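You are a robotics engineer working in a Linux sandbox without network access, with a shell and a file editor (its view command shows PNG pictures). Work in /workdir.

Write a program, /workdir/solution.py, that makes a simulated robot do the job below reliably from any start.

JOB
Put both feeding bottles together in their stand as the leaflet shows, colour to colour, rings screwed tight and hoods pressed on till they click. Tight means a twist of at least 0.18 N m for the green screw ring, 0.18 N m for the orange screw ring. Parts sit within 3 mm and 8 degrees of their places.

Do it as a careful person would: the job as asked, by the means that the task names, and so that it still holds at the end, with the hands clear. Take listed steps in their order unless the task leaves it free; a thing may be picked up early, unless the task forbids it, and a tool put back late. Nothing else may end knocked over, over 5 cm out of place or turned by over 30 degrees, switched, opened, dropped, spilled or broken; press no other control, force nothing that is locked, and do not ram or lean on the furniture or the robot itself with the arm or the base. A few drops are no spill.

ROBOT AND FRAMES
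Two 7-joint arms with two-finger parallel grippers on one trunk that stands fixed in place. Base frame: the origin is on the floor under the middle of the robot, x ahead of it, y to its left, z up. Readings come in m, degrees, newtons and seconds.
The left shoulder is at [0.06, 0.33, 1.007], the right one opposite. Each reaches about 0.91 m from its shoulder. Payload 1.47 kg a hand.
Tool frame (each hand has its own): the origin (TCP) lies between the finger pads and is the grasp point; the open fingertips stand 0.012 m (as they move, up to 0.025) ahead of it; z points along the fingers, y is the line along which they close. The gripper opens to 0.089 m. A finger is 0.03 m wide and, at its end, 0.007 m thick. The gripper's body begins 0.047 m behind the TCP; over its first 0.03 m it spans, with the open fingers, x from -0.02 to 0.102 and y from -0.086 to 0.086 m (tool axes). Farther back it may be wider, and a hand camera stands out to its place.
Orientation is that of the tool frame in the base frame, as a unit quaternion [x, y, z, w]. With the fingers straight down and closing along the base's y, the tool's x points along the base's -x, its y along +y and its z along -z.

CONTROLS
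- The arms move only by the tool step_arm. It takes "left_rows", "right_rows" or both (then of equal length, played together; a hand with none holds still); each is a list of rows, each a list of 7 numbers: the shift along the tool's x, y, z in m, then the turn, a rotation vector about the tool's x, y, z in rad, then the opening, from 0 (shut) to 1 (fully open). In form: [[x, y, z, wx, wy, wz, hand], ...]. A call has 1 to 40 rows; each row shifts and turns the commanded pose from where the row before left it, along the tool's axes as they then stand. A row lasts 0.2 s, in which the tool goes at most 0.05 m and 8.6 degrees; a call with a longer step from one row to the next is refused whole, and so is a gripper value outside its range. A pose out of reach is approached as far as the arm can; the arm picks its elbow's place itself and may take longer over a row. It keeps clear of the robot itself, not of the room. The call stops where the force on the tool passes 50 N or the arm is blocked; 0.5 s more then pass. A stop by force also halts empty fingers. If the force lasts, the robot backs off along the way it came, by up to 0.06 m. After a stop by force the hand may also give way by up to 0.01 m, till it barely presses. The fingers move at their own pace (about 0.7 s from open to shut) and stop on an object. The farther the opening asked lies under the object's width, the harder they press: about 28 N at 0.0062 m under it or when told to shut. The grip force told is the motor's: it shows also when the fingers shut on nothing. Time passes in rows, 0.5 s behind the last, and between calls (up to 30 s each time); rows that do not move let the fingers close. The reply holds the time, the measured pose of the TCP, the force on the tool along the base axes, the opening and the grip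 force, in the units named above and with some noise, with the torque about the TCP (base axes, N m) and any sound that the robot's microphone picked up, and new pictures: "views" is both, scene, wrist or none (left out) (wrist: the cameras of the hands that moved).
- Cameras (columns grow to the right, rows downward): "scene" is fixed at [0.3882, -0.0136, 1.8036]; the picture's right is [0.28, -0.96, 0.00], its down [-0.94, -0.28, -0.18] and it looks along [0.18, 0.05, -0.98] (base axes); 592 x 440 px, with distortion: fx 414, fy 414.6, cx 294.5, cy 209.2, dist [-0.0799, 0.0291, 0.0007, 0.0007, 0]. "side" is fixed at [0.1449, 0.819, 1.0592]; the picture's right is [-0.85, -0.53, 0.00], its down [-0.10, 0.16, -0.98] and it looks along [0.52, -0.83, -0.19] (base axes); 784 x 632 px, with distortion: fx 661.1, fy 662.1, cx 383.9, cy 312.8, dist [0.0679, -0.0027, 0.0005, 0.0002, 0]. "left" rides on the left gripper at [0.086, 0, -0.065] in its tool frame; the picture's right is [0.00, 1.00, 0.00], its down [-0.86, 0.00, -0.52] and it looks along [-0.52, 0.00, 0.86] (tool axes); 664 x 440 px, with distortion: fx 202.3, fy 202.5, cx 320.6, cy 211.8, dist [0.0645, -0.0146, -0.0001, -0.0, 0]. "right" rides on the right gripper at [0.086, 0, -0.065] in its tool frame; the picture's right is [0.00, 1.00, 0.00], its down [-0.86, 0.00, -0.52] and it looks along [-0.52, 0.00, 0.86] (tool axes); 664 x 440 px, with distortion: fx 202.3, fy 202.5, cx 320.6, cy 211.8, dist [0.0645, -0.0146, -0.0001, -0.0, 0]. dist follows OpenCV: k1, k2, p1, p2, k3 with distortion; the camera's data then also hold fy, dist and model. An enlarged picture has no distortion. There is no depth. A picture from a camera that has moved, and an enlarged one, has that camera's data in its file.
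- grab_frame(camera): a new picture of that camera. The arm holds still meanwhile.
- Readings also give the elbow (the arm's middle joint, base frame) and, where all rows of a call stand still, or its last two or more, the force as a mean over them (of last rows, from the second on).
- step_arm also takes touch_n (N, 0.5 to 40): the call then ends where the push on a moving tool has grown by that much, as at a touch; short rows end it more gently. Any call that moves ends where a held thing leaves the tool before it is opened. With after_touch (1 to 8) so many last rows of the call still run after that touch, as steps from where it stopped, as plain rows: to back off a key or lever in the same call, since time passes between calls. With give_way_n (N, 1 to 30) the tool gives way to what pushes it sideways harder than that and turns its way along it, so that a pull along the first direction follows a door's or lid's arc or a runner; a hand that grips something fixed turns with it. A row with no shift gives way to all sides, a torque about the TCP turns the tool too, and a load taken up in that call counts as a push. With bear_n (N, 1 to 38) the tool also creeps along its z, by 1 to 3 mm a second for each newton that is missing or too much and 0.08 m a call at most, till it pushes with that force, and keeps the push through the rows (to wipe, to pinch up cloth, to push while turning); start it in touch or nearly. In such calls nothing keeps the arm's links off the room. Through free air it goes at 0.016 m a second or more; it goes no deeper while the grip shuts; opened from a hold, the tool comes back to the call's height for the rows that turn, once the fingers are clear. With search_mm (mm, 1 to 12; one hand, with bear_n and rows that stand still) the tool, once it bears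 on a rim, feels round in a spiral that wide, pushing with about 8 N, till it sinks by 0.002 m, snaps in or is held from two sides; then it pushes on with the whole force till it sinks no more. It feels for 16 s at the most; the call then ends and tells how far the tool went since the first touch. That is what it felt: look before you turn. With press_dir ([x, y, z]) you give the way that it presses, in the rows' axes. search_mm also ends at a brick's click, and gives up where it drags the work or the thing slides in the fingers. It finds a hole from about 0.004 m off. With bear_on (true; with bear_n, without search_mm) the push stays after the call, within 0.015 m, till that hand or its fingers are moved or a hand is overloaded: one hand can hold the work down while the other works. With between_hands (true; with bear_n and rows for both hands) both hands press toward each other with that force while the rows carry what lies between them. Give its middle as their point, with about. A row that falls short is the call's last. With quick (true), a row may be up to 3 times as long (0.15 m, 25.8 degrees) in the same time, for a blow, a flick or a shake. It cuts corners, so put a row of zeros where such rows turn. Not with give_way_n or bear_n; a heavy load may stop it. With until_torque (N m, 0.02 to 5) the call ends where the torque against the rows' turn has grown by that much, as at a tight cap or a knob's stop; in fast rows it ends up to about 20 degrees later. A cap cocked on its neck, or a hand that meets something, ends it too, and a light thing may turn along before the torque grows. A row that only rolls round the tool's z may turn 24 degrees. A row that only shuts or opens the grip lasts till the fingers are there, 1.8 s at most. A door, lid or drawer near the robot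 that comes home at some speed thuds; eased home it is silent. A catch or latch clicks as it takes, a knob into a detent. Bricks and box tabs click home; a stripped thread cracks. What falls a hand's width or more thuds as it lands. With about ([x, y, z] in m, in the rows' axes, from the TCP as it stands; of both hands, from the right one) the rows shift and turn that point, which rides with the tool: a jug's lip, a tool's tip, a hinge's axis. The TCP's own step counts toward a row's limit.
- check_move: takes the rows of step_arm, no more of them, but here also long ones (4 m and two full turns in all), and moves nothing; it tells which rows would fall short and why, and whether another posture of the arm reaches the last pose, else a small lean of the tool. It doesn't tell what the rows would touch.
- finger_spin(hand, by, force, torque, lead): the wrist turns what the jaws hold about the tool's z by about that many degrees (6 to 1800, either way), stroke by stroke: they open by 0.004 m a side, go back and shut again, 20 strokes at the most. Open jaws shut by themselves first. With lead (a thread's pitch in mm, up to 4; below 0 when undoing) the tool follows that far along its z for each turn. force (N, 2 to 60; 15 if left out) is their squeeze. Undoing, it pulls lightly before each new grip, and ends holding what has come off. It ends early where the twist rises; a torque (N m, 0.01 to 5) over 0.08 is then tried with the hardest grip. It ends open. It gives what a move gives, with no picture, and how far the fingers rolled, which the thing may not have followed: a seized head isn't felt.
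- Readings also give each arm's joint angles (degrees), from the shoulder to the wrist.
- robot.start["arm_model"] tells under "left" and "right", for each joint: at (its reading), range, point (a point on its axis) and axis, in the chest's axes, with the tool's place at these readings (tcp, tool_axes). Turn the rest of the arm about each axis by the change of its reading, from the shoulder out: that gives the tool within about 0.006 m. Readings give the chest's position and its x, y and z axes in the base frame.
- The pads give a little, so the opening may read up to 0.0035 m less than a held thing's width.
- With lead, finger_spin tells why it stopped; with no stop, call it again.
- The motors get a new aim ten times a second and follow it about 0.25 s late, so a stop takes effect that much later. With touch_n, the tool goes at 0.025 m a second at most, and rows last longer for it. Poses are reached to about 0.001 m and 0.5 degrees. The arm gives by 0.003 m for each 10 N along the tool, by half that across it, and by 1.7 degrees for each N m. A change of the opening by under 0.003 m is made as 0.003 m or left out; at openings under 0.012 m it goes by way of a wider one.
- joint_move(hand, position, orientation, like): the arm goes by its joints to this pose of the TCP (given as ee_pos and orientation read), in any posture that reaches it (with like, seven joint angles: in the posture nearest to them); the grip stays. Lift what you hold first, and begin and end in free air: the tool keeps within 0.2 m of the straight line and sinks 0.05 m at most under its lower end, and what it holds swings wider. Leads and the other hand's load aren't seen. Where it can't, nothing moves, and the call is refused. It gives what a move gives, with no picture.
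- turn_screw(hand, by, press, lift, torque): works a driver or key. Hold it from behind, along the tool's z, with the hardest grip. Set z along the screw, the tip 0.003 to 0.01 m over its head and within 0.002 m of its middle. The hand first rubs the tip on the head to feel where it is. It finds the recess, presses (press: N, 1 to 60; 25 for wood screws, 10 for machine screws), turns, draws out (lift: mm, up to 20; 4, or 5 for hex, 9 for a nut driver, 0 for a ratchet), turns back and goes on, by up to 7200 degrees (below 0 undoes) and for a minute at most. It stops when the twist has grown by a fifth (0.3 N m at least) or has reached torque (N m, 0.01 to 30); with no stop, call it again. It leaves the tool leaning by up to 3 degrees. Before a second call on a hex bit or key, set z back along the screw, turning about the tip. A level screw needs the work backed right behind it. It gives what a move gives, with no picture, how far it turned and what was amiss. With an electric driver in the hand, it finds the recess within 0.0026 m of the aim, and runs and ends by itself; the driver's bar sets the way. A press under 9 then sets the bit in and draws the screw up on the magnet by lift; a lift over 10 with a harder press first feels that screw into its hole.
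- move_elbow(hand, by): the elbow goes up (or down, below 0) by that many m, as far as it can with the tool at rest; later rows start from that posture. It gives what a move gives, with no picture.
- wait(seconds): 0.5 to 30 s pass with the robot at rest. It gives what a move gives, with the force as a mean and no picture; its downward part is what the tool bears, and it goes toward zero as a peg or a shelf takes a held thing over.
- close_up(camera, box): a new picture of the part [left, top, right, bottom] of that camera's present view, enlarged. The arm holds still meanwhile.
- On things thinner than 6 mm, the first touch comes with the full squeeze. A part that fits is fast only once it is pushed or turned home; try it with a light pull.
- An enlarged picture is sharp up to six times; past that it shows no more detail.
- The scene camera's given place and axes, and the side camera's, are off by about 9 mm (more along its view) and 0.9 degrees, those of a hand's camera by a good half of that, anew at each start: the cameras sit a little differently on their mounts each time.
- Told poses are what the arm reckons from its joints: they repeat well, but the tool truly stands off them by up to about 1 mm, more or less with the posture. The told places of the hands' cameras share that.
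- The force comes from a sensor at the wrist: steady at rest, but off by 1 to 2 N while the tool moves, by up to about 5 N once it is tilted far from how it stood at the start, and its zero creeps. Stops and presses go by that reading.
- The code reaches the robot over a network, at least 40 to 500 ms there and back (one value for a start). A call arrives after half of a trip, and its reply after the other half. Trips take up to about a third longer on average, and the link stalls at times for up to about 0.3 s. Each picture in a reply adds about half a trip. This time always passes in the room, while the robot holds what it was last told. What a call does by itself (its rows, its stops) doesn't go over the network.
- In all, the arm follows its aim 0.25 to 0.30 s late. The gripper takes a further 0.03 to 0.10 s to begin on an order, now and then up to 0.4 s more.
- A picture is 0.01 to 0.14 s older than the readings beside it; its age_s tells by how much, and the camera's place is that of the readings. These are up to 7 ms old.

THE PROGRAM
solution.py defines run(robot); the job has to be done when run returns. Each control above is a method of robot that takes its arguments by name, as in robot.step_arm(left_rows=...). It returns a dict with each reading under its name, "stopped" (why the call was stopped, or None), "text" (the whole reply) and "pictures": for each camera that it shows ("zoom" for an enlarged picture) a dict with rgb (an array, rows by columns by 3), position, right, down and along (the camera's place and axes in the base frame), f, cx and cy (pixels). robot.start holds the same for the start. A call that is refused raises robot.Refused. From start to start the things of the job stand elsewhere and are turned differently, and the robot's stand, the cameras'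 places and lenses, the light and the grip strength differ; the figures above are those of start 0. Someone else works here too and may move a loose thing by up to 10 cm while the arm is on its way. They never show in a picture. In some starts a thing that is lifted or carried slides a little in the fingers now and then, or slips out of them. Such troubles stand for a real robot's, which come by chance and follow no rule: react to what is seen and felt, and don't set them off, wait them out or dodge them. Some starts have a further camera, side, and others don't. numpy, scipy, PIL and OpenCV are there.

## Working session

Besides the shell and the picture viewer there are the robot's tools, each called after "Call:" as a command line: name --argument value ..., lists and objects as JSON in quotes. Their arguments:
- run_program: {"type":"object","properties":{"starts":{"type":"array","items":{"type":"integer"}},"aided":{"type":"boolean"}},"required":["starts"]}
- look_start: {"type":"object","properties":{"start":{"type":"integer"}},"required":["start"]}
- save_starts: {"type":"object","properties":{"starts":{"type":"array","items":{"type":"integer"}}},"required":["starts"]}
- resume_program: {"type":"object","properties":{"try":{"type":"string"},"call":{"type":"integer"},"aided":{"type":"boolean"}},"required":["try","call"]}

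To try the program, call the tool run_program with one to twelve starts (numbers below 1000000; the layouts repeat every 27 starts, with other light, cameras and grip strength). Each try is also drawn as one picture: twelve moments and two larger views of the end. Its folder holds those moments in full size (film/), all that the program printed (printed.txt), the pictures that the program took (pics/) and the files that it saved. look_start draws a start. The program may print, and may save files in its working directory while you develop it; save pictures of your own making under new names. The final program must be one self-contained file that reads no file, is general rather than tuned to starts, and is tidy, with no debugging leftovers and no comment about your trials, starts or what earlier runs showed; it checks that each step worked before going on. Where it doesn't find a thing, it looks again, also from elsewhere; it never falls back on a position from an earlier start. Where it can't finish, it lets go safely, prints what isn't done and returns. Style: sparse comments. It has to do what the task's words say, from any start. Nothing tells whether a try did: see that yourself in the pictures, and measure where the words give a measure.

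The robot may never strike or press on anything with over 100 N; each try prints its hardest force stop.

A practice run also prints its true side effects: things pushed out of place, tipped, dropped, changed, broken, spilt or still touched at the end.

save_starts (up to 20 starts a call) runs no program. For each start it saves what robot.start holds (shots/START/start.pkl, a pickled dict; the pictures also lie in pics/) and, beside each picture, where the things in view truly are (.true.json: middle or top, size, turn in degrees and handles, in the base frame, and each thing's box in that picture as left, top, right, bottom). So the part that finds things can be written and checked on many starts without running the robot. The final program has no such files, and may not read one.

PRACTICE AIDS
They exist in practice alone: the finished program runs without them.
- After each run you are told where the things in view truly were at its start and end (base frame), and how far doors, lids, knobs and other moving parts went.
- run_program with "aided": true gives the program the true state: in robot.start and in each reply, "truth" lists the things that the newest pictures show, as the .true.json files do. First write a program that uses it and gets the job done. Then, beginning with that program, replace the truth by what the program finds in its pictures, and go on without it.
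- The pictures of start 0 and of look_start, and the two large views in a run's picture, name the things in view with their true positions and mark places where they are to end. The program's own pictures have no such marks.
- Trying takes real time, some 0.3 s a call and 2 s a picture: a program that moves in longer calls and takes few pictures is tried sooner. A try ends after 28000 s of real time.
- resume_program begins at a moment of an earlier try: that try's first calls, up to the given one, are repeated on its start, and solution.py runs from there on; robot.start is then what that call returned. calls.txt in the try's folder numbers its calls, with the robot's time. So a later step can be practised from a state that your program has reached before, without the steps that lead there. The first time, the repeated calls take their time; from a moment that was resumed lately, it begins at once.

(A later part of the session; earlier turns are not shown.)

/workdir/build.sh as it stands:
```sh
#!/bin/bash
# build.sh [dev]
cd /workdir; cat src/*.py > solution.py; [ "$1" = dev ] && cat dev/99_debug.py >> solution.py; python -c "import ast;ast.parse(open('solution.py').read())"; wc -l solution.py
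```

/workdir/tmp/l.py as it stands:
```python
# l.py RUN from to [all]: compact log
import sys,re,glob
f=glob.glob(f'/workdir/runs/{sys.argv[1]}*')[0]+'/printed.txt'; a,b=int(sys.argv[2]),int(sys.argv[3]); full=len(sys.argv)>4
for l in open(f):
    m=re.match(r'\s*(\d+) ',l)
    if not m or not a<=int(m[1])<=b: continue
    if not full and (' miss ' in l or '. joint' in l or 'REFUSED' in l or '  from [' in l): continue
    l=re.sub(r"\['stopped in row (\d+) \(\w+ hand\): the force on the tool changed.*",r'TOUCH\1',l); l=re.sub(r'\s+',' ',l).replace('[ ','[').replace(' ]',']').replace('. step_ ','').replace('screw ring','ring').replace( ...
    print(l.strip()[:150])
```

```bash
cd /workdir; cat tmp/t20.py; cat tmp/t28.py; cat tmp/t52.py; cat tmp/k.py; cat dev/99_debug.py
```

```text
exec(open('/workdir/tmp/world.py').read())
for s in map(int,sys.argv[1:]):
    rig,sc=world(s); t0=time.time(); out=[]
    for kind in SEATS:
        for stack in sc.stacks:
            pl,p=min([(plan_transfer(rig,p,stack),p) for p in sc.loose if p.kind==kind and p.colour==PAINTS.get(kind,stack.colour)],key=lambda c:c[0].cost)
            if pl.cost>45: out.append('%s(%.2f,%.2f):%s|F %s;'%(kind[0],*p.middle[:2],desc(pl),desc(plan_fetch(rig,p))))
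            put(sc,p,stack)
        if kind=='screw ring':
            for stack in sc.stacks:
                try: a,b,n=plan_hold(rig,stack); out+=['[H %s S %s %d]'%(desc(a),desc(b),n)]*int(a.cost+b.cost>60)
                except Trouble: out.append('[NOHOLD]')
    print(s,'%.0fs'%(time.time()-t0),' '.join(out),flush=True)
# first surveys of saved runs: rating of true and of false places
exec(open('/workdir/tmp/world.py').read())
_s=sightings; LOG=[]
def sightings(thing,*a):
    r=_s(thing,*a); LOG.extend(r); return r
for run in sys.argv[1:]:
    E=load_views(run); S=[]
    for e in E.values():
        if e['T']: break
        S.append(e)
    S=[e for e in S if np.any(e['wood'])][-12:]
    TT=truth_things(alltruth([dict(truth=e['truth']) for e in S],dict(truth=None)))
    sc=Scene(); LOG.clear(); V=[e['make']() for e in S]; sc.update(V); H=clutter_heights(V,sc.things())
    def err(t):
        C=[np.linalg.norm((x.middle-t.middle)[:2]) for x in TT if x.colour==t.colour and x.kind=={'stack':'socket'}.get(t.kind,t.kind)]
        return min(C) if C else 9
    true=collections.defaultdict(float); false=collections.defaultdict(float)
    for r,t in LOG:
        if err(t)<.01: k=(str(t),*np.round(min((x.middle for x in TT),key=lambda m:np.linalg.norm((m-t.middle)[:2]))[:2],3)); true[k]=max(true[k],r)
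        elif all(np.linalg.norm((x.middle-t.middle)[:2])>.03 for x in sc.things()) and t.kind!='rack': false[str(t)]=max(false[str(t)],r)
    print(run[-2:],len(V),'miss',[str(t) for t in sc.missing()+[sc.rack] if t.pose is None],'bad',[(str(t),round(err(t),3)) for t in sc.things() if err(t)>.008 and t.kind!='plate'],
      'low',['%s %.2f'%(k[0],r) for k,r in true.items() if r<.35],'false',['%s %.2f'%(k,r) for k,r in false.items() if r>.17],flush=True)
    pickle.dump(([(t.kind,t.colour,t.pose) for t in sc.things()],H),open(f'/workdir/tmp/world{int(run.split("start")[1])%27}.pkl','wb'))
# toppled parts: which plans exist
exec(open('/workdir/tmp/world.py').read())
rig,sc=world(int(sys.argv[1]))
for kind in sys.argv[2:]:
    kind={'ring':'screw ring','vent':'vent tube'}.get(kind,kind)
    p=[p for p in sc.loose if p.kind==kind][0]; ways=resting_ways(p.shape); print(kind,[round(angle(w[:3,2],UP)) for w in ways])
    earlier=list(SEATS)[:list(SEATS).index(kind)]
    with sc.supposing([o for o in sc.loose if o.kind in earlier],earlier):
      home=p.pose
      for w in ways[1:]:
        for hd in ((0,120,240) if w[2,2]>-.99 else (0,)):
            p.pose=pose(home[:3,3]*(1,1,0),turn(UP,hd))@w; out=[]
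            for k in range(3):
                t=plan_transfer(rig,p,sc.stacks[0]); out.append('T '+desc(t))
                if t.cost<45: break
                f=plan_fetch(rig,p); out.append('F '+desc(f))
                if not np.isfinite(f.cost) or f.cost>t.cost-15: break
                h=f.hand; h.held,h.grasp,h.grip=p,f.grasp,inverse(f.grip)
                q=plan_put(rig,h,sc.stacks[0]); h.held=None; p.pose=at_rest(q.grip); out.append('-> %.0f c%.0f'%(angle(p.axis,UP),q.cost))
            print(' ',round(angle(w[:3,2],UP)),hd,' | '.join(out),flush=True)
      p.pose=home
# k.py RUN a b : log with only the last fit of each picture
import subprocess,sys,re
L=subprocess.run(['python','/workdir/tmp/l.py',*sys.argv[1:]],capture_output=True,text=True).stdout.split('\n')
for l,n in zip(L,L[1:]+['']):
    if ' fit ' in l and l.split(' sup')[0]==n.split(' sup')[0]: continue
    if re.match(r'\d+ [lr] \d',l) and 'TOUCH' not in l and 'stopped' not in l and 'heard' not in l: continue
    print(re.sub(r' Tz \S+| q\[.*\]','',l)[:125])


# ================= development hooks =================
import pickle, time, traceback
np.set_printoptions(precision=1, suppress=True, linewidth=220)
DBG = dict(n=0, truth={}, views=[], depth=0, t0=time.time(), last=None)
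def _log(*a): print(f"{DBG['n']:3d}", ' ' * DBG['depth'] + ' '.join(str(x) for x in a))
def _true(thing):
    name = {'bottle': thing.colour + ' feeding bottle', 'teat': 'teat', 'vent tube': 'vent tube', 'stack': 'bottle stand', 'rack': 'drip rack', 'plate': 'bottle stand'}.get(thing.kind, str(thing))
    C = [t for t in DBG['last'] or [] if t['name'] == name]
    if not C or thing.pose is None: return ''
    def mid(t):
        c = np.array(t['centre'])
        return c + turn(UP, t['yaw'])[:, 0] * (-.046 if thing.colour == 'green' else .046) + UP * (thing.middle[2] - c[2]) if thing.kind == 'stack' else c
    t = min(C, key=lambda t: np.linalg.norm(mid(t) - thing.middle))
    return f"err {(thing.middle - mid(t)) / MM} tilt {angle(thing.axis, UP):.1f}/{t['tilt']}"
_call = Rig.call
def call(self, control, **a):
    DBG['n'] += 1
    try: r = _call(self, control, **a)
    except Trouble as e:
        _log('REFUSED', control, str(e)[:300])
        if 'like' in a:
            h = self.hands[HANDS.index(a['hand'])]; P = h.arm.forward(np.linspace(h.joints, np.radians(a['like']), 21))[:, :3, 3]
            _log('   from', np.degrees(h.joints).round(), 'to', np.round(a['like']), 'dev %.0f sink %.0f' % (np.linalg.norm(P - np.linspace(P[0], P[-1], 21), axis=1).max() / MM, (min(P[0, 2], P[-1, 2]) - P[:, 2].min()) / MM))
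        raise
    if r.get('truth'): DBG['last'] = r['truth']
    name = a.get('hand') or next((k[:-5] for k in a if k.endswith('_rows')), None)
    if name:
        h = self.hands[HANDS.index(name)]
        extra = [l[:110] for l in r['text'].split('\n') if l and not l.startswith(('left_', 'right_', 'chest', 'clock', 'left joints', 'right joints', 'stopped:'))]
        _log('.', control[:5], name[0], len(a.get(name + '_rows', [])) or '', np.round(h.pose[:3, 3] / MM, 1), 'F', h.force, 'Tz %.2f op %.1f' % (h.torque[2], h.opening / MM), r[name + '_grasp_force'],
             'dq %.0f' % np.abs(np.degrees(h.joints) - a['like']).max() if 'like' in a else '', extra or '')
    return r
Rig.call = call
_play = Rig.play
def play(self, hand, path, **o):
    r = _play(self, hand, path, **o)
    if not r and len(path) > 2: _log('  miss', (hand.pose - path[-1])[:3, 3] / MM, '%.2f' % np.degrees(Rotation.from_matrix(hand.pose[:3, :3].T @ path[-1][:3, :3]).magnitude()))
    return r
Rig.play = play
_view, _picture = Rig.view, Rig.picture
def picture(self, hand, box):
    DBG['pic'] = _picture(self, hand, box); return DBG['pic']
def view(self, hand, box):
    v = _view(self, hand, box); p = DBG['pic']
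    DBG['views'].append(dict(n=DBG['n'], hand=hand.name, pic={k: p[k] for k in p if k != 'rgb'}, jpg=cv2.imencode('.jpg', p['rgb'], [cv2.IMWRITE_JPEG_QUALITY, 95, cv2.IMWRITE_JPEG_SAMPLING_FACTOR, cv2.IMWRITE_JPEG_SAMPLING_FACTOR_444])[1], tool=hand.pose, camera=hand.camera, wood=hand.wood, robot=v.robot, opening=hand.opening,
                             things=[(t.kind, t.colour, t.pose.copy(), t is hand.held, [(l.kind, l.colour, l.pose) for l in getattr(t.shape, 'layers', [])]) for t in self.scene.things()], truth=DBG['last']))
    return v
Rig.view, Rig.picture = view, picture
_fit_thing = fit_thing
def fit_thing(thing, views, others, spread, **o):
    f, s = _fit_thing(thing, views, others, spread, **o)
    if len(views) == 1 and DBG.get('in') != 'survey': _log('fit', thing, 'sup %.2f' % s, 'n', len(visible_outline(f, views[0], others)[0]), 'mv', (f.middle - thing.middle) / MM, '%.1f' % angle(f.axis, thing.axis), _true(f))
    return f, s
_rated = rated
def rated(thing, support, views, others):
    r = _rated(thing, support, views, others)
    if DBG.get('in') == 'inspect': _log('rating %.2f' % r[0])
    return r
def _wrap(cls, name):
    f = getattr(cls, name)
    def g(self, *a, **k):
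        def d(x):
            if isinstance(x, Plan): return '%s tilt %.0f cost %.0f w%.0f q%s' % (x.hand.name + ' slant' * x.slant, angle(x.grip[:3, 2], -UP) * np.sign(x.grip[2, 0] + 1e-9), x.cost, x.grasp.width / MM, np.degrees(x.joints).round().astype(int).tolist())
            return x.name if isinstance(x, Hand) else str(x) if isinstance(x, (Thing, str)) else ''
        _log('>', name, *map(d, a)); DBG['depth'] += 1; old = DBG.get('in'); DBG['in'] = name
        try:
            r = f(self, *a, **k)
            if name == 'survey':
                for t in self.scene.things(): _log(t, np.round(t.middle / MM), _true(t))
            return r
        except Trouble as e:
            if not getattr(e, 'told', 0): _log('!! TROUBLE', str(e)[:200]); e.told = 1; DBG.setdefault('troubles', []).append(f"{DBG['n']}:{str(e)[:70]}")
            raise
        finally: DBG['depth'] -= 1; DBG['in'] = old
    setattr(cls, name, g)
for _n in [n for n in 'survey pick put_down relocate seat add reach tighten press recover inspect gauge flip clear_way make_room'.split() if hasattr(Job, n)]: _wrap(Job, _n)
_run = run
def run(robot):
    try: _run(robot)
    except Exception: print(traceback.format_exc()[-1500:])
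    pickle.dump(DBG['views'], open('views.pkl', 'wb'))
    print(' ' * 4000, '\nEND calls', DBG['n'], 'real %.0f cpu %.0f' % (time.time() - DBG['t0'], time.process_time()), DBG.get('troubles'))
```

```bash
cd /workdir && cat src/60_rig.py src/50_scene.py
```

```text
# ---------------------------------------------------------------- moving the robot

class Hand:
    def __init__(self, start, name):
        self.name, self.side = name, 1 if name == "left" else -1
        self.arm, self.lens = Arm(start, name), start["pictures"][name]
        self.camera, self.wood = MOUNT, (0, 0)
        self.held = self.grip = self.grasp = self.haven = None
        self.read(start)
        self.aim, self.order = self.pose, FULL_OPENING
        self.aside, self.over_table = self.posture((0.36, 0.45, 1.08), 0), self.posture((0.45, 0.28, 1.03), 0)

    @property
    def parking(self):
        return self.over_table if self.held else self.aside

    def read(self, reply):
        position, quaternion, joints, self.force, self.torque, self.opening, self.pinch = (
            np.array(reply[f"{self.name}_{key}"])
            for key in ("ee_pos", "orientation", "joint angles", "wrist_force", "ft_torque", "opening", "grasp_force"))
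        self.pose, self.joints = pose(position, Rotation.from_quat(quaternion).as_matrix()), np.radians(joints)
        if self.held:
            self.held.pose = self.pose @ self.grip

    def posture(self, position, tilt):
        """Joint angles for a place on the hand's own side, with the camera outward."""
        return self.arm.postures(pose(np.multiply(position, (1, self.side, 1)), tool_axes(180, -tilt))[None])[0][0]

    def grips(self, grasp):
        """Whether the fingers have stopped on something of the grasp's width."""
        return self.pinch > 0.8 and max(grasp.width - 0.007, 0.003) < self.opening < grasp.width + 0.003

    def load(self, radius):
        return with_radii(apply(self.grip, self.held.shape.cloud), radius) if self.held else np.zeros((0, 4))

    def spheres(self):
        """The gripper and its load, in the tool frame."""
        return np.vstack([hand_spheres(self.opening), self.load(2 * MM)])

    def body(self, q):
        return np.vstack([carried(self.arm.forward(q), self.spheres()), self.arm.spheres(q)])


class Rig:
    def __init__(self, robot, scene):
        self.robot, self.scene, self.sounds = robot, scene, []
        self.hands = [Hand(robot.start, name) for name in HANDS]
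        self.setbacks, self.random = 0, np.random.default_rng(0)

    def chance(self, shape):
        return self.random.normal(0, 3 * self.setbacks, shape)

    def other(self, hand):
        return self.hands[hand is self.hands[0]]

    def call(self, control, **arguments):
        try:
            reply = getattr(self.robot, control)(**arguments)
        except self.robot.Refused as refusal:
            raise Trouble(f"{control} was refused: {refusal}") from None
        for hand in self.hands:
            if f"{hand.name}_ee_pos" in reply:
                hand.read(reply)
        self.sounds.append(str(reply.get("heard")))
        return reply

    def play(self, hand, path, **options):
        """Lead the tool through the poses, one a row; tells why it stopped early, if it did."""
        rows, aim = [], hand.aim
        for goal in path:
            # The robot takes four decimals, so each row makes up for the rounding of the last.
            step = inverse(aim) @ goal
            row = np.round([*step[:3, 3], *Rotation.from_matrix(step[:3, :3]).as_rotvec()], 4)
            aim = aim @ pose(row[:3], Rotation.from_rotvec(row[3:]).as_matrix())
            rows.append([*row.tolist(), min(hand.order / FULL_OPENING, 1)])
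        for first in range(0, len(rows), 40):
            stopped = self.call("step_arm", **{f"{hand.name}_rows": rows[first:first + 40]}, **options)["stopped"]
            if stopped:
                hand.aim = hand.pose
                if "left the tool" in stopped:
                    raise Trouble(stopped)
                return stopped
        hand.aim = aim
        return None

    def slide(self, hand, goal, step=0.03, **options):
        """Move the tool straight through free air."""
        stopped = self.play(hand, line(hand.aim, goal, step), **options)
        if stopped or np.linalg.norm((hand.pose - goal)[:3, 3]) > 5 * MM:
            hand.aim = hand.pose
            raise Trouble(stopped or f"the {hand.name} hand fell short")
        hand.aim = between(goal, hand.pose, 3)[0]

    def lower(self, hand, goal, slowly, stir=0):
        """Go down toward the goal, the last stretch slowly and in circles of this radius; tells whether it met something."""
        above = shifted(goal, UP * min(slowly, (hand.aim - goal)[2, 3] + stir))
        last = line(above, goal, MM / 3 if stir else MM)
        last = shifted(last, stir * turn(UP, 45 * np.arange(len(last)))[:, 0])
        return bool(self.play(hand, np.concatenate([line(hand.aim, above, 4 * MM), last]), touch_n=3.5))

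    def jaws(self, hand, width):
        """Set the opening, and wait till the fingers are there or have come to rest on something."""
        hand.order, before = width, np.inf
        for _ in range(5):
            # A part that gives in the grip is apt to be reported as having left it.
            with contextlib.suppress(Trouble):
                self.play(hand, [hand.aim] * 2)
            if abs(hand.opening - before) < 0.4 * MM or (abs(hand.opening - width) < 2 * MM and hand.pinch < 0.8):
                break
            before = hand.opening

    def clearance(self, hand, q):
        """How clear the arm, its gripper and its load are of everything else at these joint angles."""
        tool, links = carried(hand.arm.forward(q), hand.spheres()), hand.arm.spheres(q)[..., 3:, :]
        every, other = np.concatenate([tool, links], -2), self.other(hand)
        return np.min([self.scene.room(every, [hand.held]), 2 * headroom(every),
                       apart(every, np.vstack([other.body(other.joints), TRUNK])) - 0.01], 0)

    def route(self, hand, goal):
        """Joint angles to pass through on a clear way to the goal."""
        ends = np.array([hand.joints, goal])
        tools, snug = hand.arm.forward(ends), self.clearance(hand, ends)

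        @functools.cache
        def clear(a, b):
            q = np.linspace(nodes[a], nodes[b], 3 + int(np.abs(nodes[b] - nodes[a]).sum() / 0.05))
            way = np.linalg.norm(hand.arm.forward(q)[:, None, :3, 3] - tools[:, :3, 3], axis=-1)
            return np.all(self.clearance(hand, q) > np.minimum(0.025, (snug - MM + 0.15 * (way - 0.01)).min(1)))

        nodes, detours = [*ends, hand.parking, hand.posture((0.45, 0.2, 1.15), 0)], []
        for q, tool in zip(ends, tools):
            inward = unit((hand.arm.shoulder - tool[:3, 3]) * (1, 1, 0))
            offsets = lattice((0, 0.04, 0.12), [0], (0.04, 0.1, 0.2), 0)[:, :3] @ np.array([inward, Y, UP])
            raised, reached = hand.arm.solve(shifted(tool, offsets), q, 10, posture=False)
            strays = q + self.chance((50 * self.setbacks, 7)) / 12
            strays = strays[(hand.arm.slack(strays) > 3) & (self.clearance(hand, strays) > 0.025)][:12]
            detours.append([()] + [(len(nodes) + k,) for k in range(reached.sum() + len(strays))])
            nodes += [*raised[reached], *strays]
        ways = [(0, *leave, *via, *arrive, 1) for leave, arrive in itertools.product(*detours) for via in ((), (2,), (3,))]
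        for way in sorted(ways, key=lambda way: 0.3 * len(way) + np.abs(np.diff([nodes[k] for k in way], axis=0)).sum()):
            if all(clear(a, b) for a, b in zip(way, way[1:])):
                return [q for a, b in zip(way, way[1:]) for q in np.linspace(
                    nodes[a], nodes[b], 2 + int(np.abs(nodes[b] - nodes[a])[:6].max() / 1.3))[1:]]
        raise Trouble(f"the {hand.name} hand has no clear way")

    def travel(self, hand, goal):
        for q in self.route(hand, goal):
            self.swing(hand, q)
        self.call("wait", seconds=0.5)

    def swing(self, hand, q, splits=2):
        """Go straight through joint space; where the robot will not, in two halves."""
        T = hand.arm.forward(q)
        try:
            stopped = self.call("joint_move", hand=hand.name, position=T[:3, 3].tolist(), like=np.degrees(q).tolist(),
                                orientation=Rotation.from_matrix(T[:3, :3]).as_quat().tolist())["stopped"]
        except Trouble:
            if not splits:
                raise
            for goal in ((hand.joints + q) / 2, q):
                self.swing(hand, goal, splits - 1)
            return
        hand.aim = hand.pose if stopped else T
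        if stopped:
            raise Trouble(stopped)

    def park(self, hand):
        if np.linalg.norm((hand.arm.forward(hand.parking) - hand.pose)[:3, 3]) > 0.02:
            self.travel(hand, hand.parking)

    def blinds(self, hand, tool):
        """The spheres of the robot that may hide things from the hand's camera."""
        other = self.other(hand)
        return np.vstack([carried(tool, hand_spheres(hand.opening)[:-4]), carried(other.pose, hand_spheres(other.opening))])

    def sight(self, hand, tool):
        return Sight(hand.lens, tool @ hand.camera, self.blinds(hand, tool))

    def picture(self, hand, box):
        return self.call("close_up", camera=hand.name, box=[int(side) for side in box])["pictures"]["zoom"]

    def view(self, hand, box):
        picture = self.picture(hand, box)
        axes = Rotation.from_matrix(np.column_stack([picture[key] for key in ("right", "down", "along")]))
        hand.pose = pose(picture["position"], axes.as_matrix()) @ inverse(MOUNT)
        if hand.held:
            hand.held.pose = hand.pose @ hand.grip
        return View(picture, hand.pose @ hand.camera, hand.wood, self.blinds(hand, hand.pose))

    def look(self, hand, things, margin=0.012):
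        """An enlarged picture of the things."""
        sight = self.sight(hand, hand.pose)
        points = np.vstack([thing.cloud for thing in things])
        uv = np.clip(sight.project(points[:, None] + margin * np.vstack([sight.axes.T[:2], -sight.axes.T[:2]])), 0, sight.size)
        low, high = uv.min((0, 1)), uv.max((0, 1))
        half = sight.size / 2 * max(1 / 6, *(high - low) / sight.size)
        middle = np.clip((low + high) / 2, half, sight.size - half)
        return self.view(hand, [*middle - half, *middle + half])

    def calibrate(self, hand):
        """Find how the camera truly sits on the gripper."""
        for place in ((0.68, 0.14, 1.08), (0.62, 0.05, 1.08), (0.58, 0.2, 1.1)):
            self.travel(hand, hand.posture(place, 45))
            pictures, widths = [], []
            for width in (0.3 * FULL_OPENING, FULL_OPENING):
                self.jaws(hand, width)
                pictures.append(self.picture(hand, [170, 225, 470, 424]))
                widths.append(hand.opening)
            camera, support = calibrate(pictures, widths)
            if support > 0.85:
                return camera
        raise Trouble(f"the {hand.name} camera does not show the fingers clearly")


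class Scene:
    """What is known of the table."""

    def __init__(self):
        self.rack, self.plate = Thing("rack", "white"), Thing("plate", "white")
        self.stacks = [Thing("stack", colour, shape=Pile(Thing("socket", colour, pose()))) for colour in COLOURS]
        self.loose = [Thing(kind, PAINTS.get(kind, colour)) for kind in SEATS for colour in COLOURS]
        self.area = []
        self.set_clutter(np.interp(GRID[..., 0], (0.6, 0.75), (0.19, TALLEST)))

    def missing(self):
        return [thing for thing in self.loose + self.stacks if thing.pose is None]

    def has_stand(self):
        return all(stack.pose is not None for stack in self.stacks)

    def things(self, *but):
        every = [self.rack, self.plate, *self.loose, *self.stacks]
        return [thing for thing in every if thing.pose is not None and thing not in but]

    def set_clutter(self, heights):
        free = np.arange(0, TALLEST + 0.13, 0.01) >= heights[..., None] + np.where(heights > 0, 0.005, 0)[..., None]
        self.field = ndimage.distance_transform_edt(free, sampling=(CELL, CELL, 0.01)).astype(np.float32) - CELL / 2

    def update(self, views):
        """Check what is known against the pictures, find what is missing, and map the rest."""
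        self.plate.pose = None
        for thing in self.things():
            rating, found = max(sightings(thing, views, self.things(thing), [thing.pose]), key=merit, default=(0, None))
            if rating > 0.35:
                thing.pose = found.pose
            else:
                thing.lose()
        if self.rack.pose is None:
            locate([self.rack], views, self.things(), thorough=True)
        locate([thing for thing in self.missing() if thing.last is None], views, self.things())
        locate([stack for stack in self.stacks if stack.pose is None], views, self.things(), thorough=True)
        for stack, twin in (self.stacks, self.stacks[::-1]):
            # A part that has fallen on a stack disguises it, but its twin shows that it has not moved.
            if stack.pose is None and twin.pose is not None and stack.last is not None and not conflict(stack.at(stack.last), twin):
                stack.pose = stack.last
        locate(self.missing(), views, self.things(), thorough=True)
        if self.has_stand():
            one, other = (stack.foot for stack in self.stacks)
            self.plate.pose = pose((one + other) / 2, turn(UP, np.degrees(np.arctan2(*(other - one)[1::-1]))))
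            self.area += [thing.middle[:2] for thing in self.things()]
        else:
            for stack in self.stacks:
                stack.lose()
        self.set_clutter(clutter_heights(views, self.things()))

    @contextlib.contextmanager
    def supposing(self, gone, added=()):
        """For a while, take it that these loose parts are gone and parts of these kinds sit on the stacks."""
        loose, shapes = self.loose, [stack.shape for stack in self.stacks]
        self.loose = [part for part in loose if part not in gone]
        for stack, kind in itertools.product(self.stacks, added):
            heap(stack, kind)
        try:
            yield
        finally:
            self.loose = loose
            for stack, shape in zip(self.stacks, shapes):
                stack.shape = shape

    def room(self, spheres, but=(), enough=0.03):
        """The least gap between each set of spheres and all that stands on the table."""
        centres, radii = spheres[..., :3], spheres[..., 3]
        cells = np.moveaxis((centres - GRID[0, 0]) / (CELL, CELL, 0.01), -1, 0)
        clutter = ndimage.map_coordinates(self.field, cells, order=1, mode="nearest")
        return (np.minimum(clutter, gap_to(self.things(*but), centres, radii + enough)) - radii).min(-1)


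def heap(stack, kind, sunk=0):
    """Put a part of this kind on top of the stack's model, in place of one that may be there."""
    part = Thing(kind, PAINTS.get(kind, stack.colour), pose((SEATS[kind] - sunk) * UP))
    stack.shape = Pile(*(layer for layer in stack.shape.layers if layer.kind != kind), part)


def headroom(spheres):
    return (spheres[..., 2] - spheres[..., 3]).min(-1) - TABLE
```

```bash
cd /workdir && ./build.sh && (timeout 500 python tmp/t20.py 0 1 2 3 4 5 6 7 8 > tmp/o1.txt 2>&1 &) ; timeout 500 python tmp/t28.py $(ls -d runs/026_start* | head -4 | xargs -n1 basename) 2>&1 | cut -c1-300; sleep 20; cat tmp/o1.txt | cut -c1-300
```

```text
1931 solution.py
10 12 miss [] bad [] low [] false []
13 12 miss [] bad [] low [] false ['blue vent tube 0.18']
14 12 miss [] bad [] low [] false []
15 12 miss [] bad [] low [] false []
0 11s v(0.82,0.34):l w41 t-45 c55|F lS w8 t-60 c18;
1 16s v(0.76,0.42):-|F l w8 t135 c48;
2 16s 
3 16s v(0.85,0.31):l w41 t-60 c61|F l w41 t-60 c20; t(0.79,0.06):-|F -;
4 16s v(0.68,0.33):-|F l w8 t-60 c42; [H l w54 t75 c16 S r w55 t30 c47 30]
5 9s 
6 17s 
7 10s 
8 11s 
```

```bash
cd /workdir && ./build.sh dev
```

```text
2015 solution.py
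```

Call:
run_program --starts '[152,153,154,155,156,157,158,159]'

```text
start 152: the program ran to its end; ended at 988 s after 567 calls; force stops 0; side effects: none; picture: runs/032_start152/film.png
truly, at the start (base frame, m): bottle stand middle [0.619, -0.07, 0.757], turned -88.0 degrees; green feeding bottle middle [0.558, -0.37, 0.799], turned 11.0 degrees; vent tube middle [0.575, 0.117, 0.754], turned -12.0 degrees; teat middle [0.51, -0.024, 0.761], turned 18.0 degrees; orange feeding bottle middle [0.515, -0.274, 0.799], turned 53.0 degrees; vent tube middle [0.418, -0.01, 0.754], turned -114.0 degrees; teat middle [0.452, -0.135, 0.761], turned -143.0 degrees; green screw ring middle [0.434, 0.144, 0.75], turned 7.0 degrees; green hood middle [0.448, -0.376, 0.765], turned -2.0 degrees; orange screw ring middle [0.526, -0.174, 0.75], turned -177.0 degrees; orange hood middle [0.541, 0.213, 0.765], turned -168.0 degrees; cone sieve middle [0.465, -0.52, 0.774], turned -90.0 degrees; drip rack middle [0.65, 0.18, 0.774], turned -90.0 degrees; press bowl middle [0.629, -0.5, 0.773], turned -12.0 degrees; pulp cup middle [0.465, -0.63, 0.769], turned -90.0 degrees; leaflet middle [0.806, -0.021, 0.873], turned -91.0 degrees
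truly, at the end (base frame, m): bottle stand middle [0.619, -0.07, 0.757], turned -88.0 degrees; green feeding bottle middle [0.617, -0.024, 0.809], turned 40.0 degrees; vent tube middle [0.622, -0.116, 0.845], turned -149.0 degrees; teat middle [0.621, -0.116, 0.892], turned -12.0 degrees; orange feeding bottle middle [0.621, -0.116, 0.809], turned 82.0 degrees; vent tube middle [0.618, -0.024, 0.845], turned -14.0 degrees; teat middle [0.617, -0.024, 0.892], turned -141.0 degrees; green screw ring middle [0.617, -0.024, 0.866], turned 178.0 degrees; green hood middle [0.617, -0.024, 0.895], turned 28.0 degrees; orange screw ring middle [0.621, -0.116, 0.866], turned 5.0 degrees; orange hood middle [0.621, -0.116, 0.895], turned 162.0 degrees; cone sieve middle [0.465, -0.52, 0.774], turned -90.0 degrees; pulp cup middle [0.465, -0.63, 0.769], turned -90.0 degrees; press bowl middle [0.629, -0.5, 0.773], turned -12.0 degrees
                                                                                                                                                                                                                                                                                                                                                                                                                                                                                                                                                                                                                                                                                                                                                                                                                                                                                                                                                                                                                                                                                                                                                                                                                                                                                                                                                                                                                                                                                                                 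                                                                                                                                                                                                                                                                                                                                                                                                                                                                                                                                                                                                                                                                                                                                                                                                                                                                                                                                                                                                                                             
END calls 567 real 1738 cpu 101 None

start 153: the program ran to its end; ended at 1247 s after 745 calls; force stops 0; side effects: none; picture: runs/032_start153/film.png
truly, at the start (base frame, m): bottle stand middle [0.649, -0.076, 0.757], turned -91.0 degrees; green feeding bottle middle [0.532, -0.229, 0.799], turned -147.0 degrees; vent tube middle [0.756, 0.017, 0.754], turned -16.0 degrees; teat middle [0.453, 0.123, 0.761], turned 86.0 degrees; orange feeding bottle middle [0.631, -0.365, 0.799], turned -112.0 degrees; vent tube middle [0.641, 0.124, 0.754], turned -131.0 degrees; teat middle [0.724, -0.267, 0.761], turned 26.0 degrees; green screw ring middle [0.549, 0.046, 0.75], turned -115.0 degrees; green hood middle [0.483, -0.339, 0.765], turned -61.0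 degrees; orange screw ring middle [0.511, -0.082, 0.75], turned -67.0 degrees; orange hood middle [0.456, 0.028, 0.765], turned 134.0 degrees; cone sieve middle [0.515, -0.52, 0.774], turned -90.0 degrees; pulp cup middle [0.515, -0.63, 0.769], turned -90.0 degrees; press bowl middle [0.679, -0.5, 0.773], turned -12.0 degrees
truly, at the end (base frame, m): bottle stand middle [0.651, -0.044, 0.757], turned -92.0 degrees; green feeding bottle middle [0.653, 0.002, 0.809], turned -134.0 degrees; vent tube middle [0.653, 0.002, 0.845], turned 56.0 degrees; teat middle [0.653, 0.001, 0.892], turned 84.0 degrees; orange feeding bottle middle [0.65, -0.09, 0.809], turned -84.0 degrees; vent tube middle [0.651, -0.09, 0.845], turned -158.0 degrees; teat middle [0.651, -0.09, 0.892], turned 43.0 degrees; green screw ring middle [0.653, 0.002, 0.866], turned 71.0 degrees; green hood middle [0.653, 0.002, 0.895], turned -33.0 degrees; orange screw ring middle [0.65, -0.09, 0.866], turned 135.0 degrees; orange hood middle [0.65, -0.09, 0.895], turned 104.0 degrees; cone sieve middle [0.515, -0.52, 0.774], turned -90.0 degrees; pulp cup middle [0.515, -0.63, 0.769], turned -90.0 degrees; press bowl middle [0.679, -0.5, 0.773], turned -12.0 degrees
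                                                                                                                                                                                                                                                                                                                                                                                                                                                                                                                                                                                                                                                                                                                                                                                                                                                                                                                                                                                                                                                                                                                                                                                                                                                                                                                                                                                                                                                                                                                                                                                                                                                                                                                                                                                                                                                                                                                                                                                                                                                                                                                                                                                                                                                                                                                                                                                                                             
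END calls 745 real 2119 cpu 299 ['141:the blue vent tube does not sit right', '198:the green stack is not where it was', '267:the blue vent tube does not sit right']

start 154: the program ran to its end; ended at 1015 s after 650 calls; force stops 0; side effects: none; picture: runs/032_start154/film.png
truly, at the start (base frame, m): bottle stand middle [0.694, -0.078, 0.757], turned 12.0 degrees; green feeding bottle middle [0.711, -0.212, 0.799], turned -89.0 degrees; vent tube middle [0.699, 0.236, 0.755], turned -137.0 degrees; teat middle [0.607, -0.186, 0.761], turned -87.0 degrees; orange feeding bottle middle [0.554, -0.367, 0.799], turned -62.0 degrees; vent tube middle [0.847, 0.189, 0.754], turned -128.0 degrees; teat middle [0.594, 0.061, 0.761], turned -38.0 degrees; green screw ring middle [0.675, 0.041, 0.75], turned 9.0 degrees; green hood middle [0.664, -0.342, 0.765], turned 135.0 degrees; orange screw ring middle [0.519, -0.238, 0.75], turned 23.0 degrees; orange hood middle [0.585, 0.192, 0.765], turned -87.0 degrees; drip rack middle [0.745, 0.188, 0.774], turned -86.0 degrees; cone sieve middle [0.565, -0.52, 0.774], turned -90.0 degrees
truly, at the end (base frame, m): bottle stand middle [0.695, -0.077, 0.757], turned 12.0 degrees; green feeding bottle middle [0.651, -0.086, 0.809], turned -90.0 degrees; vent tube middle [0.65, -0.086, 0.845], turned -20.0 degrees; teat middle [0.65, -0.087, 0.892], turned -84.0 degrees; orange feeding bottle middle [0.74, -0.067, 0.809], turned -47.0 degrees; vent tube middle [0.74, -0.066, 0.845], turned -20.0 degrees; teat middle [0.741, -0.066, 0.892], turned -53.0 degrees; green screw ring middle [0.651, -0.086, 0.866], turned -179.0 degrees; green hood middle [0.651, -0.086, 0.895], turned 165.0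 degrees; orange screw ring middle [0.74, -0.067, 0.866], turned -146.0 degrees; orange hood middle [0.74, -0.067, 0.895], turned -117.0 degrees; cone sieve middle [0.565, -0.52, 0.774], turned -90.0 degrees; pulp cup middle [0.565, -0.63, 0.769], turned -90.0 degrees
                                                                                                                                                                                                                                                                                                                                                                                                                                                                                                                                                                                                                                                                                                                                                                                                                                                                                                                                                                                                                                                                                                                                                                                                                                                                                                                                                                                                                                                                                                                                                                                                                                                                                                                                                                                                                                                                                                                                                                                                                                                                                                                                                                                                                   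                                                                                                                                                                                                                                                                                                                                           
END calls 650 real 1841 cpu 116 None

start 155: the program ran to its end; ended at 1152 s after 630 calls; force stops 0; side effects: none; picture: runs/032_start155/film.png
truly, at the start (base frame, m): bottle stand middle [0.754, -0.111, 0.757], turned -111.0 degrees; green feeding bottle middle [0.541, -0.153, 0.799], turned -53.0 degrees; vent tube middle [0.621, 0.193, 0.754], turned 177.0 degrees; teat middle [0.676, 0.195, 0.761], turned -180.0 degrees; orange feeding bottle middle [0.667, -0.372, 0.799], turned 21.0 degrees; vent tube middle [0.595, 0.053, 0.754], turned 132.0 degrees; teat middle [0.638, -0.142, 0.761], turned 132.0 degrees; green screw ring middle [0.532, 0.129, 0.75], turned -85.0 degrees; green hood middle [0.551, -0.43, 0.765], turned 3.0 degrees; orange screw ring middle [0.591, -0.266, 0.75], turned -125.0 degrees; orange hood middle [0.629, -0.057, 0.765], turned -65.0 degrees; drip rack middle [0.75, 0.13, 0.774], turned -90.0 degrees
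truly, at the end (base frame, m): bottle stand middle [0.753, -0.108, 0.757], turned -111.0 degrees; green feeding bottle middle [0.77, -0.065, 0.809], turned -53.0 degrees; vent tube middle [0.736, -0.15, 0.845], turned 139.0 degrees; teat middle [0.77, -0.064, 0.892], turned 153.0 degrees; orange feeding bottle middle [0.736, -0.15, 0.809], turned 37.0 degrees; vent tube middle [0.77, -0.064, 0.845], turned -11.0 degrees; teat middle [0.737, -0.15, 0.892], turned 112.0 degrees; green screw ring middle [0.77, -0.065, 0.866], turned 76.0 degrees; green hood middle [0.77, -0.065, 0.895], turned 34.0 degrees; orange screw ring middle [0.736, -0.15, 0.866], turned 75.0 degrees; orange hood middle [0.736, -0.15, 0.895], turned -80.0 degrees; cone sieve middle [0.565, -0.57, 0.774], turned -90.0 degrees; pulp cup middle [0.565, -0.68, 0.769], turned -90.0 degrees
                                                                                                                                                                                                                                                                                                                                                                                                                                                                                                                                                                                                                                                                                                                                                                                                                                                                                                                                                                                                                                                                                                                                                                                                                                                                                                                                                                                                                                                                                                                                                                                        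                                                                                                                                                                                                                                                                                                                                                                                                                                                                                                                                                                                                                                                                                                                                                                                                                                                                                                                                                                       
END calls 630 real 2055 cpu 83 None

start 156: the program ran to its end; ended at 981 s after 615 calls; force stops 0; side effects: none; picture: runs/032_start156/film.png
truly, at the start (base frame, m): bottle stand middle [0.644, 0.041, 0.757], turned -88.0 degrees; green feeding bottle middle [0.622, -0.227, 0.799], turned 58.0 degrees; vent tube middle [0.451, 0.245, 0.754], turned 130.0 degrees; teat middle [0.537, 0.092, 0.761], turned 2.0 degrees; orange feeding bottle middle [0.51, -0.097, 0.799], turned 21.0 degrees; vent tube middle [0.762, 0.116, 0.754], turned -18.0 degrees; teat middle [0.557, 0.152, 0.761], turned -14.0 degrees; green screw ring middle [0.602, 0.225, 0.75], turned 104.0 degrees; green hood middle [0.526, -0.008, 0.765], turned 157.0 degrees; orange screw ring middle [0.49, -0.2, 0.75], turned -25.0 degrees; orange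 hood middle [0.579, 0.345, 0.765], turned 59.0 degrees; drip rack middle [0.7, 0.28, 0.774], turned -90.0 degrees
truly, at the end (base frame, m): bottle stand middle [0.646, 0.042, 0.757], turned -89.0 degrees; green feeding bottle middle [0.645, 0.088, 0.809], turned 76.0 degrees; vent tube middle [0.645, 0.088, 0.845], turned -1.0 degrees; teat middle [0.648, -0.004, 0.892], turned -16.0 degrees; orange feeding bottle middle [0.647, -0.004, 0.809], turned 35.0 degrees; vent tube middle [0.648, -0.004, 0.845], turned 56.0 degrees; teat middle [0.645, 0.087, 0.892], turned -30.0 degrees; green screw ring middle [0.645, 0.088, 0.866], turned -70.0 degrees; green hood middle [0.645, 0.088, 0.895], turned 156.0 degrees; orange screw ring middle [0.647, -0.004, 0.866], turned 170.0 degrees; orange hood middle [0.647, -0.004, 0.895], turned 15.0 degrees; cone sieve middle [0.515, -0.42, 0.774], turned -90.0 degrees; pulp cup middle [0.515, -0.53, 0.769], turned -90.0 degrees; berry press crank middle [0.524, -0.652, 0.762], turned -84.0 degrees; press bowl middle [0.679, -0.4, 0.773], turned -12.0 degrees
                                                                                                                                                                                                                                                                                                                                                                                                                                                                                                                                                                                                                                                                                                                                                                                                                                                                                                                                                                                                                                                                                                                                                                                                                                                                                                                              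                                                                                                                                                                                                                                                                                                                                                                                                                                                                                                                                                                                                                                                                                                                                                                                                                                                                                                                                                                                                                                                                                                                                                      
END calls 615 real 1716 cpu 124 ['162:stopped in row 19 (left hand): the force on the tool changed by as muc']

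start 157: the program ran to its end; ended at 635 s after 355 calls; force stops 0; side effects: fb green on the floor; picture: runs/032_start157/film.png
truly, at the start (base frame, m): bottle stand middle [0.548, 0.139, 0.757], turned 106.0 degrees; green feeding bottle middle [0.478, -0.106, 0.799], turned 0.0 degrees; vent tube middle [0.38, 0.354, 0.754], turned 113.0 degrees; teat middle [0.487, 0.388, 0.761], turned 15.0 degrees; orange feeding bottle middle [0.367, -0.059, 0.799], turned -95.0 degrees; vent tube middle [0.715, 0.422, 0.754], turned -98.0 degrees; teat middle [0.438, 0.07, 0.761], turned -11.0 degrees; green screw ring middle [0.379, 0.15, 0.75], turned 63.0 degrees; green hood middle [0.386, -0.147, 0.765], turned 115.0 degrees; orange screw ring middle [0.643, -0.185, 0.75], turned -173.0 degrees; orange hood middle [0.492, 0.297, 0.765], turned 33.0 degrees; drip rack middle [0.612, 0.343, 0.774], turned -103.0 degrees; cone sieve middle [0.415, -0.37, 0.774], turned -90.0 degrees; leaflet middle [0.794, 0.095, 0.873], turned -90.0 degrees; press bowl middle [0.579, -0.35, 0.773], turned -12.0 degrees
truly, at the end (base frame, m): bottle stand middle [0.548, 0.139, 0.757], turned 106.0 degrees; green feeding bottle middle [0.146, 0.606, 0.027], turned -134.0 degrees; vent tube middle [0.38, 0.354, 0.754], turned 113.0 degrees; teat middle [0.487, 0.388, 0.761], turned 15.0 degrees; orange feeding bottle middle [0.367, -0.059, 0.799], turned -95.0 degrees; vent tube middle [0.715, 0.422, 0.754], turned -98.0 degrees; teat middle [0.438, 0.07, 0.761], turned -11.0 degrees; green screw ring middle [0.379, 0.15, 0.75], turned 63.0 degrees; green hood middle [0.386, -0.147, 0.765], turned 115.0 degrees; orange screw ring middle [0.643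, -0.185, 0.75], turned -173.0 degrees; orange hood middle [0.492, 0.297, 0.765], turned 33.0 degrees; cone sieve middle [0.415, -0.37, 0.774], turned -90.0 degrees; pulp cup middle [0.415, -0.48, 0.769], turned -90.0 degrees; berry press crank middle [0.424, -0.602, 0.762], turned -84.0 degrees; press bowl middle [0.579, -0.35, 0.773], turned -12.0 degrees; berry press foot middle [0.57, -0.595, 0.854], turned -90.0 degrees
                                                                                                                                                                                                                                                                                                                                                                                                                                                                                                                                                                                                                                                                                                                                                                                                                                                                                                                                                                                                                                                                                                                                                                                                                                                                                                                                                                                                                                                                                                                                                                                                                                                                                                                                                                                                                                                                                                                                                                                                                                                   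                                                                                                   
END calls 355 real 1420 cpu 703 ['73:the green bottle has slipped out', '112:no bottle for the green stack is to be seen', '153:no bottle for the green stack is to be seen', '193:no bottle for the green stack is to be seen', '233:no bottle for the green stack is to be seen', '273:no bottle for the green stack is to be seen', '313:no bottle for the green stack is to be seen', '353:no bottle for the green stack is to be seen']

start 158: the program ran to its end; ended at 1124 s after 620 calls; force stops 0; side effects: none; picture: runs/032_start158/film.png
truly, at the start (base frame, m): bottle stand middle [0.682, -0.031, 0.757], turned -179.0 degrees; green feeding bottle middle [0.641, -0.191, 0.799], turned -86.0 degrees; vent tube middle [0.481, 0.038, 0.754], turned -148.0 degrees; teat middle [0.457, -0.212, 0.761], turned -108.0 degrees; orange feeding bottle middle [0.493, -0.31, 0.799], turned -62.0 degrees; vent tube middle [0.467, 0.129, 0.754], turned -105.0 degrees; teat middle [0.532, -0.093, 0.761], turned -20.0 degrees; green screw ring middle [0.541, -0.185, 0.75], turned 49.0 degrees; green hood middle [0.724, -0.25, 0.765], turned 160.0 degrees; orange screw ring middle [0.696, 0.065, 0.75], turned 99.0 degrees; orange hood middle [0.567, 0.096, 0.765], turned -69.0 degrees; cone sieve middle [0.515, -0.52, 0.774], turned -90.0 degrees; press bowl middle [0.679, -0.5, 0.773], turned -12.0 degrees; pulp cup middle [0.515, -0.63, 0.769], turned -90.0 degrees
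truly, at the end (base frame, m): bottle stand middle [0.682, -0.031, 0.757], turned -179.0 degrees; green feeding bottle middle [0.728, -0.031, 0.809], turned -71.0 degrees; vent tube middle [0.637, -0.033, 0.845], turned 146.0 degrees; teat middle [0.728, -0.031, 0.892], turned -93.0 degrees; orange feeding bottle middle [0.637, -0.032, 0.809], turned -32.0 degrees; vent tube middle [0.728, -0.031, 0.845], turned -40.0 degrees; teat middle [0.637, -0.033, 0.892], turned 2.0 degrees; green screw ring middle [0.728, -0.031, 0.866], turned -114.0 degrees; green hood middle [0.728, -0.031, 0.895], turned -170.0 degrees; orange screw ring middle [0.637, -0.032, 0.866], turned -164.0 degrees; orange hood middle [0.637, -0.032, 0.895], turned -81.0 degrees; cone sieve middle [0.515, -0.52, 0.774], turned -90.0 degrees; pulp cup middle [0.515, -0.63, 0.769], turned -90.0 degrees; press bowl middle [0.679, -0.5, 0.773], turned -12.0 degrees
                                                                                                                                                                                                                                                                                                                                                                                                                                                                                                                                                                                                                                                                                                                                                                                                                                                                                                                                                                                                                                                                                                                                                                                                                                                                                                                                                                                                                                                                                                           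                                                                                                                                                                                                                                                                                                                                                                                                                                                                                                                                                                                                                                                                                                                                                                                                                                                                                                                                                                                                                                                    
END calls 620 real 1988 cpu 94 None

start 159: the program ran to its end; ended at 959 s after 616 calls; force stops 0; side effects: none; picture: runs/032_start159/film.png
truly, at the start (base frame, m): bottle stand middle [0.718, 0.166, 0.757], turned 161.0 degrees; green feeding bottle middle [0.695, -0.109, 0.799], turned -76.0 degrees; vent tube middle [0.622, 0.423, 0.754], turned -96.0 degrees; teat middle [0.6, 0.058, 0.761], turned -93.0 degrees; orange feeding bottle middle [0.516, -0.037, 0.799], turned 150.0 degrees; vent tube middle [0.712, 0.016, 0.754], turned 148.0 degrees; teat middle [0.615, -0.056, 0.761], turned -115.0 degrees; green screw ring middle [0.565, 0.329, 0.75], turned -80.0 degrees; green hood middle [0.6, -0.173, 0.765], turned 165.0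 degrees; orange screw ring middle [0.511, 0.111, 0.75], turned 97.0 degrees; orange hood middle [0.563, 0.212, 0.765], turned 102.0 degrees; drip rack middle [0.661, 0.34, 0.774], turned -90.0 degrees; cone sieve middle [0.565, -0.37, 0.774], turned -90.0 degrees
truly, at the end (base frame, m): bottle stand middle [0.719, 0.166, 0.757], turned 161.0 degrees; green feeding bottle middle [0.763, 0.151, 0.809], turned -63.0 degrees; vent tube middle [0.762, 0.151, 0.845], turned 144.0 degrees; teat middle [0.763, 0.15, 0.892], turned -73.0 degrees; orange feeding bottle middle [0.676, 0.181, 0.809], turned -179.0 degrees; vent tube middle [0.675, 0.181, 0.845], turned 48.0 degrees; teat middle [0.675, 0.181, 0.892], turned -104.0 degrees; green screw ring middle [0.763, 0.151, 0.866], turned 90.0 degrees; green hood middle [0.763, 0.151, 0.895], turned -165.0 degrees; orange screw ring middle [0.676, 0.181, 0.866], turned -61.0 degrees; orange hood middle [0.676, 0.181, 0.895], turned 57.0 degrees; cone sieve middle [0.565, -0.37, 0.774], turned -90.0 degrees; pulp cup middle [0.565, -0.48, 0.769], turned -90.0 degrees; berry press crank middle [0.574, -0.602, 0.762], turned -84.0 degrees; drip rack middle [0.661, 0.34, 0.774], turned -90.0 degrees
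                                                                                                                                                                                                                                                                                                                                                                                                                                                                                                                                                                                                                                                                                                                                                                                                                                                                                                                                                                                                                                                                                                                                                                                                                                                                                                                                                                                                                                                                                                                                                                                                                                                                                                                                                                                                                                                                                                                                                                                                                                                                                                                                                                                                                                                                                                                                                                                                                                                                                                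                                                               
END calls 616 real 1668 cpu 88 None
```

```bash
cd /workdir; python tmp/k.py 032_start157 55 76; python tmp/l.py 032_start157 60 75 all | cut -c1-220
```

```text
58 white rack [614. 342. 774.]
58 white plate [550. 138. 744.]
58 green bottle [477. -106. 799.]
58 orange bottle [366. -58. 799.]
58 vent [382. 353. 753.]
58 vent [717. 421. 754.]
58 teat [489. 386. 761.]
58 teat [440. 69. 761.]
58 green ring [381. 149. 750.]
58 orange ring [642. -184. 751.]
58 green hood [386. -146. 765.]
58 orange hood [495. 295. 765.]
58 green stack [563. 94. 757.]
58 orange stack [537. 182. 757.]
58 > clear_way
58 > add bottle green stack
58 > pick left tilt 0 cost 0 w54 green bottle
64 fit green bottle sup 0.93 n 247 mv [0.1 -1.7 0.] 0.0
66 fit green bottle sup 0.96 n 245 mv [-0.3 0.2 0.] 0.0
73 !! TROUBLE the green bottle has slipped out
73 > recover
74 > survey

61 l 2 [360. 449.7 1079.8] F [0. 0.1 0.] Tz 0.00 op 64.4 0.0
62 . joint l [478.1 -105.5 948.8] F [0.1 0.1 0.1] Tz -0.01 op 64.4 0.0 dq 1
64 fit green bottle sup 0.93 n 247 mv [0.1 -1.7 0.] 0.0
65 l 12 [477.6 -106.7 889.8] F [0.1 0.1 0.1] Tz 0.00 op 64.4 0.1
65 miss [0.1 0.7 -0.1] 0.12
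66 fit green bottle sup 0.96 n 245 mv [-0.3 0.2 0.] 0.0
67 l 1 [477. -107.4 889.8] F [0.2 0.2 -0.1] Tz 0.00 op 64.4 0.1
68 l 24 [477.3 -107.2 818.3] F [0.1 0.2 0.] Tz 0.00 op 64.4 0.0
68 miss [0.1 -0.1 0.3] 0.12
69 l 2 [477.3 -107.2 818.4] F [0.1 0.1 0.] Tz 0.00 op 53.6 27.5
70 l 2 [477.3 -107.2 818.4] F [0.2 0.2 0.] Tz 0.00 op 53.6 27.6
71 l 10 [477.6 -107.3 863.9] F [0.2 0. -0.6] Tz -0.01 op 53.6 27.4
71 miss [0.4 -0.1 0.8] 0.08
72 l 4 [477.8 -107.5 917.7] F [0.2 0. -0.9] Tz -0.01 op 53.6 0.0
72 miss [0.6 -0.3 -0.4] 0.08
73 !! TROUBLE the green bottle has slipped out
73 > recover
74 l 5 [477.3 -108.1 962.7] F [0.3 0.1 -0.6] Tz -0.01 op 53.6 26.9
74 miss [-0.5 -0.5 0.6] 0.06
74 > survey
75 . joint l [446.3 78.9 1060.4] F [0.1 0.2 -0.9] Tz -0.01 op 53.6 27.8 dq 1
```

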